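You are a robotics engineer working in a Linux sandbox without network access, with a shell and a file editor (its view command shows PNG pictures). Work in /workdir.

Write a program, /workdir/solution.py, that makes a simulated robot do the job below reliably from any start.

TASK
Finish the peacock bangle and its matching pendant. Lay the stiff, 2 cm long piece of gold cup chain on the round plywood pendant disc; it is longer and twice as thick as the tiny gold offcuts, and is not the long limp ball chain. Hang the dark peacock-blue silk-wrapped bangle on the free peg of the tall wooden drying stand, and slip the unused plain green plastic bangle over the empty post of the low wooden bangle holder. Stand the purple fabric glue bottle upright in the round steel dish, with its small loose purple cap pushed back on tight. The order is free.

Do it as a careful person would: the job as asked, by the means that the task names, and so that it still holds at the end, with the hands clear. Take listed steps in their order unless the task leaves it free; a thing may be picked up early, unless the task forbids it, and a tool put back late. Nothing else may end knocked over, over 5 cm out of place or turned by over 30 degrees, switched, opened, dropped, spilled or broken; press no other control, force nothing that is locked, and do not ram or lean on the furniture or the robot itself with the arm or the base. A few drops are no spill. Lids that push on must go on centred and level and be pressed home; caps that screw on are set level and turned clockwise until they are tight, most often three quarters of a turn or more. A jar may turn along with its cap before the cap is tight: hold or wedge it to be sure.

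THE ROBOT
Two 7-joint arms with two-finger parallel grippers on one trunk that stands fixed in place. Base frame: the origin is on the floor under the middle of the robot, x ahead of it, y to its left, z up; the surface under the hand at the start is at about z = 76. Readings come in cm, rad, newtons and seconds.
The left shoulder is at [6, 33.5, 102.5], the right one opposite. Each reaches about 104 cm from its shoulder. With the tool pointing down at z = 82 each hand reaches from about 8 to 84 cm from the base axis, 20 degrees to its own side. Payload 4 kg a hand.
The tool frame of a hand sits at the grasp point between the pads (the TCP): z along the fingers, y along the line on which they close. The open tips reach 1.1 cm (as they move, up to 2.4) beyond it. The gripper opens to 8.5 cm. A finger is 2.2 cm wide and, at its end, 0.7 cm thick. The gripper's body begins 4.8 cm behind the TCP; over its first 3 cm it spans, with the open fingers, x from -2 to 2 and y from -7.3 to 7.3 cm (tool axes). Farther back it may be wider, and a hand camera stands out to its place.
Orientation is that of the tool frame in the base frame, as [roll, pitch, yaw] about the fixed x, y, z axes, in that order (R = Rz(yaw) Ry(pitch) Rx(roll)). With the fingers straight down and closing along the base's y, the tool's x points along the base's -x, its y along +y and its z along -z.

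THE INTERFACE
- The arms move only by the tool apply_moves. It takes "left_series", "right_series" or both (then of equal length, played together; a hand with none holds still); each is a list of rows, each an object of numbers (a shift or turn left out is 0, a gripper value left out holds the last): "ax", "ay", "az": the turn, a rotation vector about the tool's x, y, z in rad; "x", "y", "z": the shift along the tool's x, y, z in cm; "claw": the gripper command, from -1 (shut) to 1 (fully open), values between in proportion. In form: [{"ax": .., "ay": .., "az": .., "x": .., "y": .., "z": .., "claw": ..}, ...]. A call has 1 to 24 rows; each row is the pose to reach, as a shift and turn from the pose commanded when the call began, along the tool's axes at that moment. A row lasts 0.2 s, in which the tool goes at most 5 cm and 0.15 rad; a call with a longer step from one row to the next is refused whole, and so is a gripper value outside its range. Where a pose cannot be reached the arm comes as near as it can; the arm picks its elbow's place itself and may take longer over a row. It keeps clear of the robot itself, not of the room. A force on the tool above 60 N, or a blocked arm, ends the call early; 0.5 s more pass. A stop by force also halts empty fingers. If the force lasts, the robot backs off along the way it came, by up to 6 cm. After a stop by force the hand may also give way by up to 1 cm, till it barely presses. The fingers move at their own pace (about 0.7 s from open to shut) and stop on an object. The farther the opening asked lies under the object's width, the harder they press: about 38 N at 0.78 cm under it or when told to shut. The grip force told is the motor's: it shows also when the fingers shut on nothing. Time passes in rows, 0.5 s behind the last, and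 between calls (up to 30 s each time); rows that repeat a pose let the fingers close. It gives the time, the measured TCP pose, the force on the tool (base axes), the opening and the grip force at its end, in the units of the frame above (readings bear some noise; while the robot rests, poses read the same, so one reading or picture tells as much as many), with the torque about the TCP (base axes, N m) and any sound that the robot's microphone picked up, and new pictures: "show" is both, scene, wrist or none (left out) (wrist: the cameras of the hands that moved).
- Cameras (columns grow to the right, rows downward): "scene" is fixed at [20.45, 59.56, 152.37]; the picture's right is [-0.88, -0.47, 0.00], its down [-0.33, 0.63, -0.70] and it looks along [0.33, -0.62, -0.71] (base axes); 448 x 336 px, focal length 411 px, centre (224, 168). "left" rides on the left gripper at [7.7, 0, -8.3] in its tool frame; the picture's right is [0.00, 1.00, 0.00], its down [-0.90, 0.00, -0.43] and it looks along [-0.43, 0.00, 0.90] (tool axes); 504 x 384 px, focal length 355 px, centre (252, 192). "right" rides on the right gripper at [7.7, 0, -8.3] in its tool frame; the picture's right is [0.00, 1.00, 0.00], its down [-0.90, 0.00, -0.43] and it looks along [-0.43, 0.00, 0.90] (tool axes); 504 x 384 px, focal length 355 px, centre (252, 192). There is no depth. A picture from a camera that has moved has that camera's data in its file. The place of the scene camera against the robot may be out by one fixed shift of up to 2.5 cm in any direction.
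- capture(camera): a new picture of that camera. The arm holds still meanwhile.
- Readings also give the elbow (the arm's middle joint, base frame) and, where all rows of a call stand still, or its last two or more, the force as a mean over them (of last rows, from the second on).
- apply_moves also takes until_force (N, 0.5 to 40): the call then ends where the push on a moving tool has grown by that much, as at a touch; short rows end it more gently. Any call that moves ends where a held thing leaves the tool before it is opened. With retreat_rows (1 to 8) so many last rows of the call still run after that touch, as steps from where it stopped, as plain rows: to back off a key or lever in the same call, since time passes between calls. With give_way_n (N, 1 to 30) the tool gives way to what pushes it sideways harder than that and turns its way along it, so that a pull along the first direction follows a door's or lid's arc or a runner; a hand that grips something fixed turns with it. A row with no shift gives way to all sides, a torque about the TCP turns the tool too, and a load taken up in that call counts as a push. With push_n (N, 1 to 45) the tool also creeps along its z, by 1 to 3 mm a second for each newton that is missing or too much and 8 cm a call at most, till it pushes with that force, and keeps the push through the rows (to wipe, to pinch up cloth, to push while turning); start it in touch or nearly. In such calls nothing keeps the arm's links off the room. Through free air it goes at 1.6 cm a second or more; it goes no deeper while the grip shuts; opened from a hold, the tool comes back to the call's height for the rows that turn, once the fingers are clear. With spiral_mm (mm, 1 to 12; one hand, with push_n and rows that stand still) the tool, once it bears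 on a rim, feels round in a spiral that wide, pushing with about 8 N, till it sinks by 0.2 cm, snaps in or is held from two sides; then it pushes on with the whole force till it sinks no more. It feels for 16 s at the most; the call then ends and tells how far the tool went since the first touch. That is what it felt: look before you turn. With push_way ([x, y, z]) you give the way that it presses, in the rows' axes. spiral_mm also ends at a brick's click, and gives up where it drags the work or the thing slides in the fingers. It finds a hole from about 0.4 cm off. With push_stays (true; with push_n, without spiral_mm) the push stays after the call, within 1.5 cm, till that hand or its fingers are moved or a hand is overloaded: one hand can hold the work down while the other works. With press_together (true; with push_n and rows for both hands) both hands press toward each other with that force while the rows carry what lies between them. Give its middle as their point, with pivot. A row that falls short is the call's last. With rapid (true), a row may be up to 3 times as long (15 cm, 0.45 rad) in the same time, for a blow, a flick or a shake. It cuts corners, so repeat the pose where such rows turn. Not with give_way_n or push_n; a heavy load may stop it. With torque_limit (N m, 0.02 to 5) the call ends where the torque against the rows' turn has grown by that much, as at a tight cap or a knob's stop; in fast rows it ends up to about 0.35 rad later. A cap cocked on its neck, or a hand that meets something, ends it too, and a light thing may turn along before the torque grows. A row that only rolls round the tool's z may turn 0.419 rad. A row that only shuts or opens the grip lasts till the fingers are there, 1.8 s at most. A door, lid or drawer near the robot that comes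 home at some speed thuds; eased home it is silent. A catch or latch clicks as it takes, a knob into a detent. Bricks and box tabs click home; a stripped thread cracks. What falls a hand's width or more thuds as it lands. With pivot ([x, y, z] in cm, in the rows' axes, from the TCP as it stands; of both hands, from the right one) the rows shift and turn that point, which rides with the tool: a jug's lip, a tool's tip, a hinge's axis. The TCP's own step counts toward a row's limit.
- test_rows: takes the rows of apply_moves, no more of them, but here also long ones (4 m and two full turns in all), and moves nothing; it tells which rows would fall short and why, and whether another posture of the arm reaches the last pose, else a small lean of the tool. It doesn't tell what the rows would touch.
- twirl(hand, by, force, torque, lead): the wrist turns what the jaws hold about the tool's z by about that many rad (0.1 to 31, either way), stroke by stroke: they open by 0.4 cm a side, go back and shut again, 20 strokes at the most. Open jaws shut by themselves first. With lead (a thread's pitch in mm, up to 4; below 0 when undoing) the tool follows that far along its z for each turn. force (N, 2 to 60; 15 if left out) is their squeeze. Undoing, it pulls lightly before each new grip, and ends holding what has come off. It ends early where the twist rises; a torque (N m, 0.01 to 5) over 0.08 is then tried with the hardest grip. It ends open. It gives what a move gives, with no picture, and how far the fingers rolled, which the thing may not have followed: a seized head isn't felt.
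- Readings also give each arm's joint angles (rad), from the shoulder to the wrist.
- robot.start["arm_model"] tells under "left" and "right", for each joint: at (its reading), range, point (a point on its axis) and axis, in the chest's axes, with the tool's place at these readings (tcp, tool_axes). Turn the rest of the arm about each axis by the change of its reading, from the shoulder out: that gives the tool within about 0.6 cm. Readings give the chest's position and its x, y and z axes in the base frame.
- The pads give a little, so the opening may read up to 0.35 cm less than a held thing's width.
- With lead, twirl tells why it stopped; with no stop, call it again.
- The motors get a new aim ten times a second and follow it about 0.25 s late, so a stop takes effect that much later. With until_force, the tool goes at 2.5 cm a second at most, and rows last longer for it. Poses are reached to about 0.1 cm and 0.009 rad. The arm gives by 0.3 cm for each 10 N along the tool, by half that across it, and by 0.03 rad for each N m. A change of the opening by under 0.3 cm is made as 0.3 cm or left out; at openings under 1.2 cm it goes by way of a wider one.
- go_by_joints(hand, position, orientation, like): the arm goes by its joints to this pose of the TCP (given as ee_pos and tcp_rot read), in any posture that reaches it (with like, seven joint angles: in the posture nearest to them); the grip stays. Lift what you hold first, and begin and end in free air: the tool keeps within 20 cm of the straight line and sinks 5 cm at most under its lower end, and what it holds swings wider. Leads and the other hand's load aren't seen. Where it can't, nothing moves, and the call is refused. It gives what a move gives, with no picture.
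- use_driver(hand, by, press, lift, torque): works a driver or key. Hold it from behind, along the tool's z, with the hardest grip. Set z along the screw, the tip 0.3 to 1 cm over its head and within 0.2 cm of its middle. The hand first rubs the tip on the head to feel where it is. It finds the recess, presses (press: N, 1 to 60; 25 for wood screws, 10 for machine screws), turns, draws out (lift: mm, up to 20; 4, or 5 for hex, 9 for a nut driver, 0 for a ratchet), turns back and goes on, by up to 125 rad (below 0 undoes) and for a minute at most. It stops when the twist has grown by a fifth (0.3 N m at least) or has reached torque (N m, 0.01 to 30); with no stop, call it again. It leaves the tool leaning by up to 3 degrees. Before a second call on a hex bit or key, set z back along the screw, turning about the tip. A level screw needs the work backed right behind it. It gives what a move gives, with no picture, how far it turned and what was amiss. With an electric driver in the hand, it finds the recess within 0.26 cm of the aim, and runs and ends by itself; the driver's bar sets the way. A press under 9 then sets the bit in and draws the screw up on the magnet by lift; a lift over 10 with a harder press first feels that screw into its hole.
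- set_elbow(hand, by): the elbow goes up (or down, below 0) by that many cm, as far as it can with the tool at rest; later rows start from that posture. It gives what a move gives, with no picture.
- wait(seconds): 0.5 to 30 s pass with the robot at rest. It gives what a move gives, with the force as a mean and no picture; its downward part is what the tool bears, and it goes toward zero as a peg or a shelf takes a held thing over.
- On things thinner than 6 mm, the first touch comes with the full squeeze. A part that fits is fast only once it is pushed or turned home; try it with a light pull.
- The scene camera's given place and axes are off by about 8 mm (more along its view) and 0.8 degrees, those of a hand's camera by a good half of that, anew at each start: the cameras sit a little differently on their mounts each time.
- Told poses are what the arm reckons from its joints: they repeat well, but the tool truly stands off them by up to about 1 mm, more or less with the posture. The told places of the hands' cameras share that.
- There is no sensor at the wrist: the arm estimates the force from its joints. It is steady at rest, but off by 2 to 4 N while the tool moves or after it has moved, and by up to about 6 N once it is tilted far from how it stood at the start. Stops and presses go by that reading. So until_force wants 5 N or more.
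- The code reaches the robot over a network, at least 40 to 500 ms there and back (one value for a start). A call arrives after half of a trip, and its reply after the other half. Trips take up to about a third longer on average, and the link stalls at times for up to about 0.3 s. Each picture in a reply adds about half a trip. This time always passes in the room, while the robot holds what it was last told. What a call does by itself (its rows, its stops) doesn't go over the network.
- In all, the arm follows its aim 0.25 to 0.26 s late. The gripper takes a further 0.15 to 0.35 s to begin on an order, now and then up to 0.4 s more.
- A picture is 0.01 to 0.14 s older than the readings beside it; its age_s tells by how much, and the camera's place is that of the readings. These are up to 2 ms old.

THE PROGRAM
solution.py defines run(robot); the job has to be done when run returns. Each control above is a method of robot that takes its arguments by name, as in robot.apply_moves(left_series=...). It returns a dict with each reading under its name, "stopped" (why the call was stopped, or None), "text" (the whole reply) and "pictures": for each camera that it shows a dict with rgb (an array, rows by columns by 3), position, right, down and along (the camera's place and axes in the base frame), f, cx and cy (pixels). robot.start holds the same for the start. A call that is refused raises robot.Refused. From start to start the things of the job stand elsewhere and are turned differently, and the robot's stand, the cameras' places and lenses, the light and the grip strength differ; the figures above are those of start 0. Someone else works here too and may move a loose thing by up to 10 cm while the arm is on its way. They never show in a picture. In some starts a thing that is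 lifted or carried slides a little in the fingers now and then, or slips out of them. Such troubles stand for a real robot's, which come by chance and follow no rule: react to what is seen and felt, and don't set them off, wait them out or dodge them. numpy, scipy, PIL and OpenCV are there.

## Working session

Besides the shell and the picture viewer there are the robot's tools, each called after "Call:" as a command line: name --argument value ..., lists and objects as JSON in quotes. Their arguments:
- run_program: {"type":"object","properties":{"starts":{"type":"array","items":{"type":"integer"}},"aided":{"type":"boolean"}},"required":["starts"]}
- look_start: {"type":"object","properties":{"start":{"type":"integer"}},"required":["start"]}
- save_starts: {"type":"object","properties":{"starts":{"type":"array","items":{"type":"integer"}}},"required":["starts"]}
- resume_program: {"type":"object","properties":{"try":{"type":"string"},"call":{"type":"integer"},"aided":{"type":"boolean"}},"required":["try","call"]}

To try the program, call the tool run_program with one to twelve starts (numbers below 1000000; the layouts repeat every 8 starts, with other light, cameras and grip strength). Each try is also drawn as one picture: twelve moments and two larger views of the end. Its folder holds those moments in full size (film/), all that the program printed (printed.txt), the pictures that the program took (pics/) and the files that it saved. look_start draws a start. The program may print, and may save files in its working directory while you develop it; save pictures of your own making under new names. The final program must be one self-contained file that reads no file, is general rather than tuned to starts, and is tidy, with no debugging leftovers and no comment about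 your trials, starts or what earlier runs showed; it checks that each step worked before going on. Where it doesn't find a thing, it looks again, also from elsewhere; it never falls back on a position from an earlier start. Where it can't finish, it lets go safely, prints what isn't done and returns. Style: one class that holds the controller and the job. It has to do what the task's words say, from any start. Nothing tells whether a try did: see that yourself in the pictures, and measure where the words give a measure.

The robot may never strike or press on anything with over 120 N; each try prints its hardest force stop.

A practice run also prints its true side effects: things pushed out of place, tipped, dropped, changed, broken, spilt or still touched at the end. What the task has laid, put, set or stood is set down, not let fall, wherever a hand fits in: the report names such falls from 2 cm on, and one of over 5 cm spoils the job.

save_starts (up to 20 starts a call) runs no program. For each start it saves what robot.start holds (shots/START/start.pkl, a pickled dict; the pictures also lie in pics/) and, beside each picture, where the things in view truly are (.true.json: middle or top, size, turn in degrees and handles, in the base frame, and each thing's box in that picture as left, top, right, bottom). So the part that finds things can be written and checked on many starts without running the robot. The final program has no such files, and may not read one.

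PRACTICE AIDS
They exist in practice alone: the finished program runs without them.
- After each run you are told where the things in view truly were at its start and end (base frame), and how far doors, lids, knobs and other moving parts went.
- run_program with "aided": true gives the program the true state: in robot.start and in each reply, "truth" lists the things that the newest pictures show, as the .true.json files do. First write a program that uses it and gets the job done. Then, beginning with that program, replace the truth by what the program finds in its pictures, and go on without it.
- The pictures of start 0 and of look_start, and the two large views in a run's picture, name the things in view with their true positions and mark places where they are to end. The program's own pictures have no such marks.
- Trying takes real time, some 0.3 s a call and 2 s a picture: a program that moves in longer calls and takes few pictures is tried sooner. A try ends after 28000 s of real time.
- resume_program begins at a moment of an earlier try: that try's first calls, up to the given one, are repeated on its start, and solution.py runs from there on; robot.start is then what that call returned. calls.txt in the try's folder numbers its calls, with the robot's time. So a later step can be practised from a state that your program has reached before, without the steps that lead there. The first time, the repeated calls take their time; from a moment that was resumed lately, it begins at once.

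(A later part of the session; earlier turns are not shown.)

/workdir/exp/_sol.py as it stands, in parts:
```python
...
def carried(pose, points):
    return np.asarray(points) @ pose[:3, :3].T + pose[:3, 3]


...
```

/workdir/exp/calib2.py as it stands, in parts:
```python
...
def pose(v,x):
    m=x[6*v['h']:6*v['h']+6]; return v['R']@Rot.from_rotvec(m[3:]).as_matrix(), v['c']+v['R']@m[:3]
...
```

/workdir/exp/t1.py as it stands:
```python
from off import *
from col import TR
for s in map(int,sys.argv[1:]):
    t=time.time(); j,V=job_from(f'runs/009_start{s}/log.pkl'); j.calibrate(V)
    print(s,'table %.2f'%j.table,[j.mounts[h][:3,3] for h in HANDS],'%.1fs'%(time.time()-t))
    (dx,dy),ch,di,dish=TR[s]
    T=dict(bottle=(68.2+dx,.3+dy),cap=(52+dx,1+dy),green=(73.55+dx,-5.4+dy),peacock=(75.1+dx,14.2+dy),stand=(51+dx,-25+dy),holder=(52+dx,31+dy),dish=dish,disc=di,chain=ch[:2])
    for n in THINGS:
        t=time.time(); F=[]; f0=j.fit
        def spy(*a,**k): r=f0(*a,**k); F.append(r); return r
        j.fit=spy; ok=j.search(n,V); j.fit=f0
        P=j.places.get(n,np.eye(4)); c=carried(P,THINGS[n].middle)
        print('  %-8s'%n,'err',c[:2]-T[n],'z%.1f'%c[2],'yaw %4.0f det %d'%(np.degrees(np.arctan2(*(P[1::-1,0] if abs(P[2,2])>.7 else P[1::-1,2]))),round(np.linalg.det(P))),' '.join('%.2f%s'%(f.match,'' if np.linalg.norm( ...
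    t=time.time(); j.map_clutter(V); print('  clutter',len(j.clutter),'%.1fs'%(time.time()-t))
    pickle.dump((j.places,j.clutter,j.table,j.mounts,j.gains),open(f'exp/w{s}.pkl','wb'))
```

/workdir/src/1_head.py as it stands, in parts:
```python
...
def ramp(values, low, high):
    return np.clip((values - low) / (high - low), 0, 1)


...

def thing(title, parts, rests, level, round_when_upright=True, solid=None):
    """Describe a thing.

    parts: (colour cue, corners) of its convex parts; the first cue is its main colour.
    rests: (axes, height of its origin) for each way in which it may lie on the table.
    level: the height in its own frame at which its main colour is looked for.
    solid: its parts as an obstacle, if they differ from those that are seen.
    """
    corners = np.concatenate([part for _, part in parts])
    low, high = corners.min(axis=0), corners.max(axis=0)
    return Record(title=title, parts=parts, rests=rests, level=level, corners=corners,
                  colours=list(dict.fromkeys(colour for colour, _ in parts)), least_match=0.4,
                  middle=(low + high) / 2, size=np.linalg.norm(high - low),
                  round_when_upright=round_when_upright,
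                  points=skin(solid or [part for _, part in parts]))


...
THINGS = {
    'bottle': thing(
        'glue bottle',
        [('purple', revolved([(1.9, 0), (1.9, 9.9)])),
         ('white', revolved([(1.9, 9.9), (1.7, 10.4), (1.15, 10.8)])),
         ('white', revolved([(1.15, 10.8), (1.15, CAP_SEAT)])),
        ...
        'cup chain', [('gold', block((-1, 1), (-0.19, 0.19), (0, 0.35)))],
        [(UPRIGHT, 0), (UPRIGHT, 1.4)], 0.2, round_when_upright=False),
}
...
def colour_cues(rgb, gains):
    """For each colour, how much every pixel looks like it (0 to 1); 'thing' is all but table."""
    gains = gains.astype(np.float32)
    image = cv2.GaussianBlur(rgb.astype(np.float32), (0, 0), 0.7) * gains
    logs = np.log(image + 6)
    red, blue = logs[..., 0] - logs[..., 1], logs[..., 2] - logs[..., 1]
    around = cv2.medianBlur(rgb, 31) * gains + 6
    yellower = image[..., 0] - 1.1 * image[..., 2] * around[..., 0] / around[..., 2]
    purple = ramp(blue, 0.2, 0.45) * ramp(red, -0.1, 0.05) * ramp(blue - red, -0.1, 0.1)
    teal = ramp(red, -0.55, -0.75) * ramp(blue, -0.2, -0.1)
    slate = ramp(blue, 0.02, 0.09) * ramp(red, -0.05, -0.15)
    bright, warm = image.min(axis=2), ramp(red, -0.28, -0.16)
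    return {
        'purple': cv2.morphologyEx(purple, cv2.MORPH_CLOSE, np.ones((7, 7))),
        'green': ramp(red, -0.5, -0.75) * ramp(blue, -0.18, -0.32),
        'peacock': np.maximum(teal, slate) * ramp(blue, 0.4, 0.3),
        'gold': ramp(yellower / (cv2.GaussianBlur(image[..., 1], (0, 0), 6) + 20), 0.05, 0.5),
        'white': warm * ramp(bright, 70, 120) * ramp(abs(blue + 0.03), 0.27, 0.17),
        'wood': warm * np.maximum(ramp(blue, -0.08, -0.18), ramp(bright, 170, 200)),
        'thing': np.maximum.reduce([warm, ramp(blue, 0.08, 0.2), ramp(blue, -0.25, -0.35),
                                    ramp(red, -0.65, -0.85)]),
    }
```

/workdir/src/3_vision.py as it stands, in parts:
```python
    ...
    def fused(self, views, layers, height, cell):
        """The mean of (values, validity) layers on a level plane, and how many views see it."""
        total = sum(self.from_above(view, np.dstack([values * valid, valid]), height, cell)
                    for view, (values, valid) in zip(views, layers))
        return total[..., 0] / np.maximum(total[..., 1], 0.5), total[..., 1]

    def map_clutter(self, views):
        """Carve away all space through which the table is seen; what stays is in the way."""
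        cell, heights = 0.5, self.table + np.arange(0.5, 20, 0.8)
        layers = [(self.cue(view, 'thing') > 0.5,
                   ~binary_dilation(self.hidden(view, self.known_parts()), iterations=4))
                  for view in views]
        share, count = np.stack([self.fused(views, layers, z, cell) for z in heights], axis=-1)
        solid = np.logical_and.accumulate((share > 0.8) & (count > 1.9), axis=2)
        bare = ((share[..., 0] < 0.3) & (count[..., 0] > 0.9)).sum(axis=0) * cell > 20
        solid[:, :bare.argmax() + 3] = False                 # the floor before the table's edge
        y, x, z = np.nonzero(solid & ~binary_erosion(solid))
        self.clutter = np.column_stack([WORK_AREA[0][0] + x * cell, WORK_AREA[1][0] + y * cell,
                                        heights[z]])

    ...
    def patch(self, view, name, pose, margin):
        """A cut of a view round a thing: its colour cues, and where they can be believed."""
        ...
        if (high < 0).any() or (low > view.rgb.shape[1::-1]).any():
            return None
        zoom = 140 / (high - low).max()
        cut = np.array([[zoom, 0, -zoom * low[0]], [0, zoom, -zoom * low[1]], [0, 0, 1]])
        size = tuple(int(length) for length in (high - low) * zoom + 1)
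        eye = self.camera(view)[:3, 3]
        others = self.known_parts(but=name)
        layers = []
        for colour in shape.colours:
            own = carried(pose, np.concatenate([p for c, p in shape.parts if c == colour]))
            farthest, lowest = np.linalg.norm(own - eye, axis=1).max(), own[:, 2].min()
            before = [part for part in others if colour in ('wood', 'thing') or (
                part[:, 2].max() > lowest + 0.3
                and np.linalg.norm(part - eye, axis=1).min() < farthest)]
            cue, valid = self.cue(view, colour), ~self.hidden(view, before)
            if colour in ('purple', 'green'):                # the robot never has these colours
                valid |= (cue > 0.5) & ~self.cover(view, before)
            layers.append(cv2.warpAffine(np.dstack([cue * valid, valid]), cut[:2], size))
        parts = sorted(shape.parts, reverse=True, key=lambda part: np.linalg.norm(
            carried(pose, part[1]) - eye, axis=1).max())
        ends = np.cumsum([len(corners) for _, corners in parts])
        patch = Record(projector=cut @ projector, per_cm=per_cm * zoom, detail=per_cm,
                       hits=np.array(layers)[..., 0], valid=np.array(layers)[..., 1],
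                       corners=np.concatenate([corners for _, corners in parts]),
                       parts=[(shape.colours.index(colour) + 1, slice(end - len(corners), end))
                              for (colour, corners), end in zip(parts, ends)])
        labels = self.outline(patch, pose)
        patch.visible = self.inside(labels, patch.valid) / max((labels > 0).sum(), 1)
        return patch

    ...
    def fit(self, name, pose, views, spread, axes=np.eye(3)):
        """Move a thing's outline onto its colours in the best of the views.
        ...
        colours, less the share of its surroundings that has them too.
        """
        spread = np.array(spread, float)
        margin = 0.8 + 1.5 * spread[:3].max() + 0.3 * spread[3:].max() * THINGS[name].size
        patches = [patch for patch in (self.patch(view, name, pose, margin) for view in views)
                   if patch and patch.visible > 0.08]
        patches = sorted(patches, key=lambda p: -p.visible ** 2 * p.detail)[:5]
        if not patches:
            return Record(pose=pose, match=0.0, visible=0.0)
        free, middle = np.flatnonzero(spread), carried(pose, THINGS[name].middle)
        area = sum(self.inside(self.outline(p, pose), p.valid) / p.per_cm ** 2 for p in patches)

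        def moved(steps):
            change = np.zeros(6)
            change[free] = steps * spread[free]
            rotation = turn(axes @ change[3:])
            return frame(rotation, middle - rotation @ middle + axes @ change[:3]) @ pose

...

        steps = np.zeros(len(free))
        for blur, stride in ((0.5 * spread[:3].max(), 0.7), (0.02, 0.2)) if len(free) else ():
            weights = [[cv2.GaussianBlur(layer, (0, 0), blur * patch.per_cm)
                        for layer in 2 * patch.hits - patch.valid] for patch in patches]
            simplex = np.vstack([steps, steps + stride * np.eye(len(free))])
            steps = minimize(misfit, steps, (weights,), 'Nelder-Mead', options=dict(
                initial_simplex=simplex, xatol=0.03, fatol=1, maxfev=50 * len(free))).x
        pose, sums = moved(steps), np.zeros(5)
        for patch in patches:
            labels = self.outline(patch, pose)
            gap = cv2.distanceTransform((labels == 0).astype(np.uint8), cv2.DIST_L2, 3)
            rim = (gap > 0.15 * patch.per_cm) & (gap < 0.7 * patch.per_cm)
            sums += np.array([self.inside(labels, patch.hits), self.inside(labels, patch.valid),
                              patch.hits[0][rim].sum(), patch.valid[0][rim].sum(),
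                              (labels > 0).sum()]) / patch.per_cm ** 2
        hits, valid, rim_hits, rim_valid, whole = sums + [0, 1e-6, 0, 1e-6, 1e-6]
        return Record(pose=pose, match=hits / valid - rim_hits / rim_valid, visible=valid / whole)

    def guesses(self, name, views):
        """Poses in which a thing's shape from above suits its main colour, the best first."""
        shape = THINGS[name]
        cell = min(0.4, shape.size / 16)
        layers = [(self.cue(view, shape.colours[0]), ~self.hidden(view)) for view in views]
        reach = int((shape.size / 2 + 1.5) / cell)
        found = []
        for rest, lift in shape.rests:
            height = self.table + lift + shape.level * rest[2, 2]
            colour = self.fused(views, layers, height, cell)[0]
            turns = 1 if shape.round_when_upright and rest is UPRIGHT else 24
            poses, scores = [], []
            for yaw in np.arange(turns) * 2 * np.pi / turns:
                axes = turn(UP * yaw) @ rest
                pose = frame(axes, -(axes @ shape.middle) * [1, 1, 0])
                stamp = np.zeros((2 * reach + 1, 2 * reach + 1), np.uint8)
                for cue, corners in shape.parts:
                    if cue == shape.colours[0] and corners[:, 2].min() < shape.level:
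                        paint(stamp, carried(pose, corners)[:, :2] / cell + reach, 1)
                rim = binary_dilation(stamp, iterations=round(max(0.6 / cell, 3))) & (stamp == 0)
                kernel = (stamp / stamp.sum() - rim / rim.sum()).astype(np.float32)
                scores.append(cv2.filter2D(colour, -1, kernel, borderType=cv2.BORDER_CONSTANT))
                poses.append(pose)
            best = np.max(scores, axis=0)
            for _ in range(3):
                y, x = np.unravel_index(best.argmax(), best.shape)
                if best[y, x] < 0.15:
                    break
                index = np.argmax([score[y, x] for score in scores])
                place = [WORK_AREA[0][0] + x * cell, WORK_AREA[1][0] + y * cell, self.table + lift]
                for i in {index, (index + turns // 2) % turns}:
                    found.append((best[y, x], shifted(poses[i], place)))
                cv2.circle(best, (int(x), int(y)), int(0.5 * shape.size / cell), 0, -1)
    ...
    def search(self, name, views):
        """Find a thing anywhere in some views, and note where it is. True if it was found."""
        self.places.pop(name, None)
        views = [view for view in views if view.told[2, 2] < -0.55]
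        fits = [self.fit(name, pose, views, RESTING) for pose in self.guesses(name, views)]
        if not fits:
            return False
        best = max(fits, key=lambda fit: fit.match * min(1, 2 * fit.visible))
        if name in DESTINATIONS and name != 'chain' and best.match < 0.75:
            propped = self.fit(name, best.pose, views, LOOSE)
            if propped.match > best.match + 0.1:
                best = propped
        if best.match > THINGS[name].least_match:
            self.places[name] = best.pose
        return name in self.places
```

View /workdir/view/a.png

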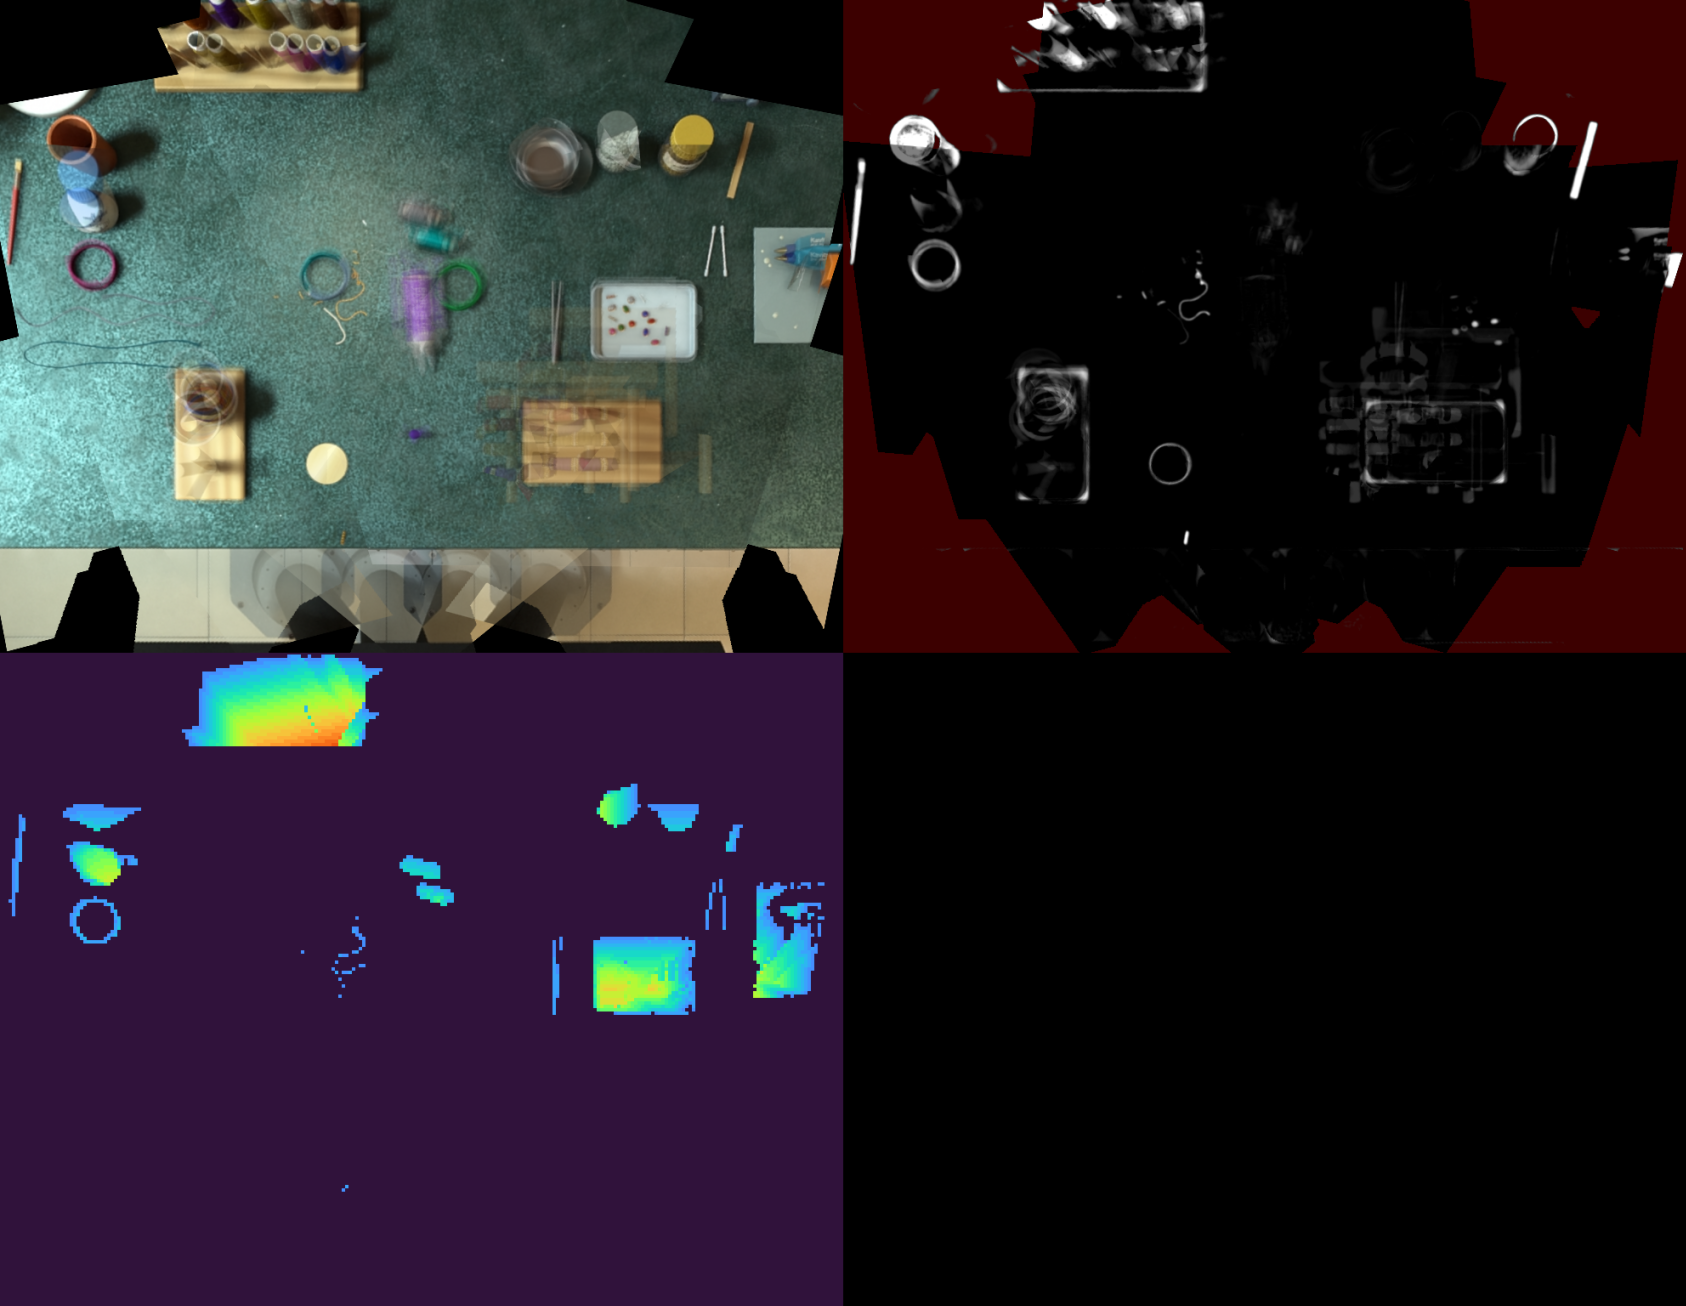

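```bash
cd /workdir; python3 - <<'E'
s=open('src/1_head.py').read()
s=s.replace("""    around = cv2.medianBlur(rgb, 31) * gains + 6
    yellower = image[..., 0] - 1.1 * image[..., 2] * around[..., 0] / around[..., 2]
""","""    yellow = np.log((image[..., 0] + 20) / (image[..., 2] + 20))
    thin_yellow = cv2.morphologyEx(yellow, cv2.MORPH_TOPHAT,
                                   cv2.getStructuringElement(cv2.MORPH_ELLIPSE, (17, 17)))
""")
s=s.replace("""ramp(yellower / (cv2.GaussianBlur(image[..., 1], (0, 0), 6) + 20), 0.05, 0.5),""","""ramp(thin_yellow, 0.15, 0.7) * ramp(yellow, -0.1, 0.15),""")
s=s.replace("def thing(title, parts, rests, level, round_when_upright=True, solid=None):","def thing(title, parts, rests, level, round_when_upright=True, solid=None, aloof=1):")
s=s.replace("""    solid: its parts as an obstacle, if they differ from those that are seen.
""","""    solid: its parts as an obstacle, if they differ from those that are seen.
    aloof: how much its main colour just beside its outline counts against a match.
""")
s=s.replace("round_when_upright=round_when_upright,\n","round_when_upright=round_when_upright, aloof=aloof,\n")
s=s.replace("0.2, round_when_upright=False),","0.2, round_when_upright=False, aloof=3),")
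open('src/1_head.py','w').write(s)
s=open('src/3_vision.py').read()
s=s.replace("(share > 0.8) & (count > 1.9), axis=2)","(share > 0.8) & (count > 0.9), axis=2)")
s=s.replace("rim = (gap > 0.15 * patch.per_cm) & (gap < 0.7 * patch.per_cm)","rim = (gap > 0.25 * patch.per_cm) & (gap < 0.8 * patch.per_cm)")
s=s.replace("""        return Record(pose=pose, match=hits / valid - rim_hits / rim_valid, visible=valid / whole)""","""        return Record(pose=pose, visible=valid / whole, views=len(patches),
                      match=hits / valid - THINGS[name].aloof * rim_hits / rim_valid)""")
s=s.replace("return Record(pose=pose, match=0.0, visible=0.0)","return Record(pose=pose, visible=0.0, views=0, match=0.0)")
s=s.replace("""                rim = binary_dilation(stamp, iterations=round(max(0.6 / cell, 3))) & (stamp == 0)
                kernel = (stamp / stamp.sum() - rim / rim.sum()).astype(np.float32)""","""                gap = cv2.distanceTransform(1 - stamp, cv2.DIST_L2, 3) * cell
                rim = (gap > 0.2) & (gap < 0.5 + 2 * cell)
                kernel = (stamp / stamp.sum() - shape.aloof * rim / rim.sum()).astype(np.float32)""")
s=s.replace("            colour = self.fused(views, layers, height, cell)[0]\n","            colour, count = self.fused(views, layers, height, cell)\n")
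s=s.replace("            best = np.max(scores, axis=0)\n","            best = np.max(scores, axis=0) * np.clip(0.4 + 0.3 * count, 0, 1)\n")
open('src/3_vision.py','w').write(s)
E
python3 exp/t1.py 8 3 5 4 14 15 | grep -v "green\|bottle\|holder"
```

```text
8 table 76.08 [array([ 0.247, -0.419,  0.412]), array([-0.627,  0.388, -0.64 ])] 2.5s
  cap      err [0.116 0.07 ] z77.6 yaw    3 det 1 0.78 0.54* 0.54* 0.58* 0.44* 0.37* 0.43 0.45 0.4s
  peacock  err [0.102 0.064] z76.7 yaw    1 det 1 0.67 0.67 0.3s
  stand    err [-0.074 -0.108] z84.8 yaw   -0 det 1 0.55* 0.54* 0.54* 0.57* 0.92 0.50 0.74 0.65 0.7s
  dish     err [-0.001 -0.045] z78.1 yaw    0 det 1 0.94 0.1s
  disc     err [0.095 0.007] z76.2 yaw   -1 det 1 0.96 0.1s
  chain    err [0.085 0.054] z76.3 yaw  132 det 1 0.76 0.76 0.42* 0.42* 0.53* 0.53* 1.7s
  clutter 13013 0.4s
3 table 76.12 [array([-0.013, -0.427, -1.124]), array([-0.353,  0.232,  0.616])] 2.1s
  cap      err [ 0.078 -0.025] z77.6 yaw    3 det 1 0.86 0.65* 0.63* 0.64* 0.46 0.51 -0.00* 0.4s
  peacock  err [0.04  0.009] z76.8 yaw    4 det 1 0.68 0.67 0.3s
  stand    err [-0.057 -0.118] z84.9 yaw   -0 det 1 0.55* 0.53* 0.56* 0.52* 0.92 0.52 0.80 0.63 0.6s
  dish     err [-0.106 -0.056] z78.2 yaw   -0 det 1 0.94 0.1s
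  disc     err [ 0.077 -0.11 ] z76.3 yaw   -2 det 1 0.99 0.1s
  chain    err [ 0.125 -0.061] z76.3 yaw  170 det 1 0.80 0.80 0.34* 0.34* 0.53* 0.53* 1.6s
  clutter 12586 0.4s
5 table 75.90 [array([ 0.038, -0.328,  0.12 ]), array([-0.242,  0.206,  0.024])] 2.1s
  cap      err [0.065 0.009] z77.4 yaw    0 det 1 0.75 0.43 0.48 -0.02* 0.76 0.4s
  peacock  err [0.017 0.104] z76.5 yaw   -2 det 1 0.69 0.69 0.3s
  stand    err [ 0.018 -0.14 ] z84.6 yaw    0 det 1 0.91 0.49 0.75 0.62 0.59* 0.51* 0.60* 0.51* 0.7s
  dish     err [-0.008 -0.06 ] z77.9 yaw   -0 det 1 0.95 0.1s
  disc     err [-0.003  0.005] z76.0 yaw   -1 det 1 0.98 0.1s
  chain    err [0.1   0.047] z76.1 yaw    6 det 1 0.72 0.72 0.53* 0.53* 0.45* 0.45* 1.5s
  clutter 10649 0.4s
4 table 76.10 [array([-0.025,  0.205, -0.124]), array([ 0.268, -0.244,  0.022])] 1.9s
  cap      err [ 0.069 -0.004] z77.6 yaw    0 det 1 0.80 0.59* 0.59* 0.56* 0.46 0.42 0.59* 0.57* 0.3s
  peacock  err [0.08  0.063] z76.7 yaw   -0 det 1 0.67 0.67 0.2s
  stand    err [-0.032 -0.05 ] z84.8 yaw   -0 det 1 0.60* 0.58* 0.62* 0.59* 0.93 0.58 0.79 0.68 0.5s
  dish     err [ 0.008 -0.075] z78.1 yaw    0 det 1 0.96 0.64* 0.1s
  disc     err [ 0.046 -0.046] z76.2 yaw   -0 det 1 0.97 0.1s
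  chain    err [0.147 0.008] z76.3 yaw   50 det 1 0.77 0.77 0.53* 0.53* 0.29* 0.29* 0.58* 0.58* 1.4s
  clutter 17851 0.4s
14 table 76.06 [array([0.281, 0.249, 0.236]), array([ 0.039, -0.57 ,  0.214])] 2.0s
  cap      err [0.017 0.029] z77.6 yaw   -1 det 1 0.68 0.42 0.46 0.68 0.3s
  peacock  err [-0.003  0.038] z76.7 yaw   -0 det 1 0.67 0.67 0.2s
  stand    err [-0.106 -0.002] z84.8 yaw   -0 det 1 0.52* 0.51* 0.51* 0.50* 0.91 0.47 0.76 0.61 0.5s
  dish     err [-0.157  0.035] z78.1 yaw   -0 det 1 0.90 0.0s
  disc     err [ 0.003 -0.049] z76.2 yaw    0 det 1 0.98 0.0s
  chain    err [0.023 0.012] z76.2 yaw -136 det 1 0.74 0.74 0.49* 0.49* 0.43* 0.43* 0.48* 0.48* 1.4s
  clutter 10817 0.4s
15 table 75.97 [array([-0.331, -0.09 ,  0.417]), array([ 0.124, -0.231,  0.049])] 1.9s
  cap      err [ 0.035 -0.034] z77.5 yaw    1 det 1 0.82 0.57* 0.59* 0.59* 0.44 0.44 0.10* 0.3s
  peacock  err [-0.013 -0.029] z76.6 yaw    1 det 1 0.69 0.69 0.3s
  stand    err [-0.085 -0.061] z84.7 yaw    0 det 1 0.59* 0.54* 0.57* 0.56* 0.93 0.56 0.77 0.68 0.5s
  dish     err [-0.037 -0.102] z78.0 yaw    1 det 1 0.95 0.62* 0.1s
  disc     err [-0.042 -0.035] z76.1 yaw    0 det 1 0.83 0.44* 0.1s
  chain    err [ 0.031 -0.077] z76.1 yaw  161 det 1 0.76 0.76 0.59* 0.59* 0.73* 0.73* 0.70* 0.70* 1.3s
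  clutter 17000 0.4s
```

```bash
cd /workdir; python3 - <<'E'
s=open('src/3_vision.py').read()
s=s.replace("""        for colour in shape.colours:
            own = carried(pose, np.concatenate([p for c, p in shape.parts if c == colour]))
""","""        for colour in shape.colours + ['thing']:
            own = carried(pose, np.concatenate(
                [corners for cue, corners in shape.parts if colour in (cue, 'thing')]))
""")
s=s.replace("""                       hits=np.array(layers)[..., 0], valid=np.array(layers)[..., 1],
""","""                       hits=np.array(layers)[:-1, ..., 0], valid=np.array(layers)[:-1, ..., 1],
                       clutter=layers[-1][..., 0],
""")
s=s.replace("pose, sums = moved(steps), np.zeros(5)","pose, sums = moved(steps), np.zeros(7)")
s=s.replace("""                              (labels > 0).sum()]) / patch.per_cm ** 2
        hits, valid, rim_hits, rim_valid, whole = sums + [0, 1e-6, 0, 1e-6, 1e-6]
        return Record(pose=pose, visible=valid / whole, views=len(patches),
                      match=hits / valid - THINGS[name].aloof * rim_hits / rim_valid)""","""                              patch.clutter[rim].sum(), rim.sum(),
                              (labels > 0).sum()]) / patch.per_cm ** 2
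        hits, valid, rim_hits, rim_valid, rim_clutter, rim_whole, whole = sums
        match = hits / (valid + 1e-6) - THINGS[name].aloof * rim_hits / (rim_valid + 1e-6)
        return Record(pose=pose, match=match, visible=valid / (whole + 1e-6),
                      cluttered=rim_clutter / (rim_whole + 1e-6))""")
s=s.replace("return Record(pose=pose, visible=0.0, views=0, match=0.0)","return Record(pose=pose, match=0.0, visible=0.0, cluttered=0.0)")
s=s.replace("key=lambda fit: fit.match * min(1, 2 * fit.visible))","key=lambda fit: fit.match * min(1, 2 * fit.visible) - 0.5 * fit.cluttered)")
open('src/3_vision.py','w').write(s)
s=open('exp/t1.py').read()
s=s.replace("""'%.2f%s'%(f.match,'' if np.linalg.norm(carried(f.pose,THINGS[n].middle)[:2]-T[n])<2 else '*') for f in F)""","""'%.2f/%.2f%s'%(f.match,f.cluttered,'' if np.linalg.norm(carried(f.pose,THINGS[n].middle)[:2]-T[n])<2 else '@%d,%d'%tuple(f.pose[:2,3])) for f in F[::2 if n=='chain' else 1][:5])""")
open('exp/t1.py','w').write(s)
E
python3 exp/t1.py 8 3 5 4 14 15 | grep "chain\|cap \|disc"
```

```text
  cap      err [0.116 0.07 ] z77.6 yaw    3 det 1 0.78/0.00 0.54/1.00@112,22 0.54/1.00@112,22 0.58/0.99@114,24 0.44/0.90@113,24 0.4s
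  disc     err [0.095 0.007] z76.2 yaw   -1 det 1 0.96/0.05 0.1s
  chain    err [0.085 0.054] z76.3 yaw  132 det 1 0.76/0.00 0.42/0.23@79,55 0.53/0.53@78,-57 1.6s
  cap      err [ 0.078 -0.025] z77.6 yaw    3 det 1 0.86/0.00 0.65/0.80@112,27 0.63/0.80@114,29 0.64/0.78@112,28 0.46/0.03 0.4s
  disc     err [ 0.077 -0.11 ] z76.3 yaw   -2 det 1 0.99/0.00 0.1s
  chain    err [ 0.125 -0.061] z76.3 yaw  170 det 1 0.80/0.06 0.34/0.21@79,60 0.53/0.60@77,-51 1.8s
  cap      err [0.065 0.009] z77.4 yaw    0 det 1 0.75/0.00 0.43/0.04 0.48/0.03 -0.02/0.02@71,5 0.76/0.00 0.4s
  disc     err [-0.003  0.005] z76.0 yaw   -1 det 1 0.98/0.00 0.1s
  chain    err [0.1   0.047] z76.1 yaw    6 det 1 0.72/0.00 0.53/0.17@80,14 0.45/0.57@83,-47 2.0s
  cap      err [ 0.069 -0.004] z77.6 yaw    0 det 1 0.80/0.00 0.59/0.69@107,28 0.59/1.00@108,29 0.56/1.00@107,27 0.46/0.05 0.5s
  disc     err [ 0.046 -0.046] z76.2 yaw   -0 det 1 0.97/0.00 0.1s
  chain    err [0.147 0.008] z76.3 yaw   50 det 1 0.77/0.01 0.53/0.60@72,-52 0.29/0.18@75,59 0.58/0.12@76,60 1.8s
  cap      err [0.017 0.029] z77.6 yaw   -1 det 1 0.68/0.00 0.42/0.04 0.46/0.03 0.68/0.00 0.4s
  disc     err [ 0.003 -0.049] z76.2 yaw    0 det 1 0.98/0.01 0.1s
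  chain    err [0.023 0.012] z76.2 yaw -136 det 1 0.74/0.00 0.49/0.54@82,-57 0.43/0.26@84,55 0.48/0.20@79,4 1.6s
  cap      err [ 0.035 -0.034] z77.5 yaw    1 det 1 0.82/0.00 0.57/1.00@107,27 0.59/1.00@108,29 0.59/0.70@107,28 0.44/0.06 0.4s
  disc     err [-0.042 -0.035] z76.1 yaw    0 det 1 0.83/0.15 0.44/0.42@88,-38 0.1s
  chain    err [ 0.031 -0.077] z76.1 yaw  161 det 1 0.76/0.00 0.59/0.58@72,-52 0.73/0.55@111,36 0.70/0.52@110,34 1.5s
```

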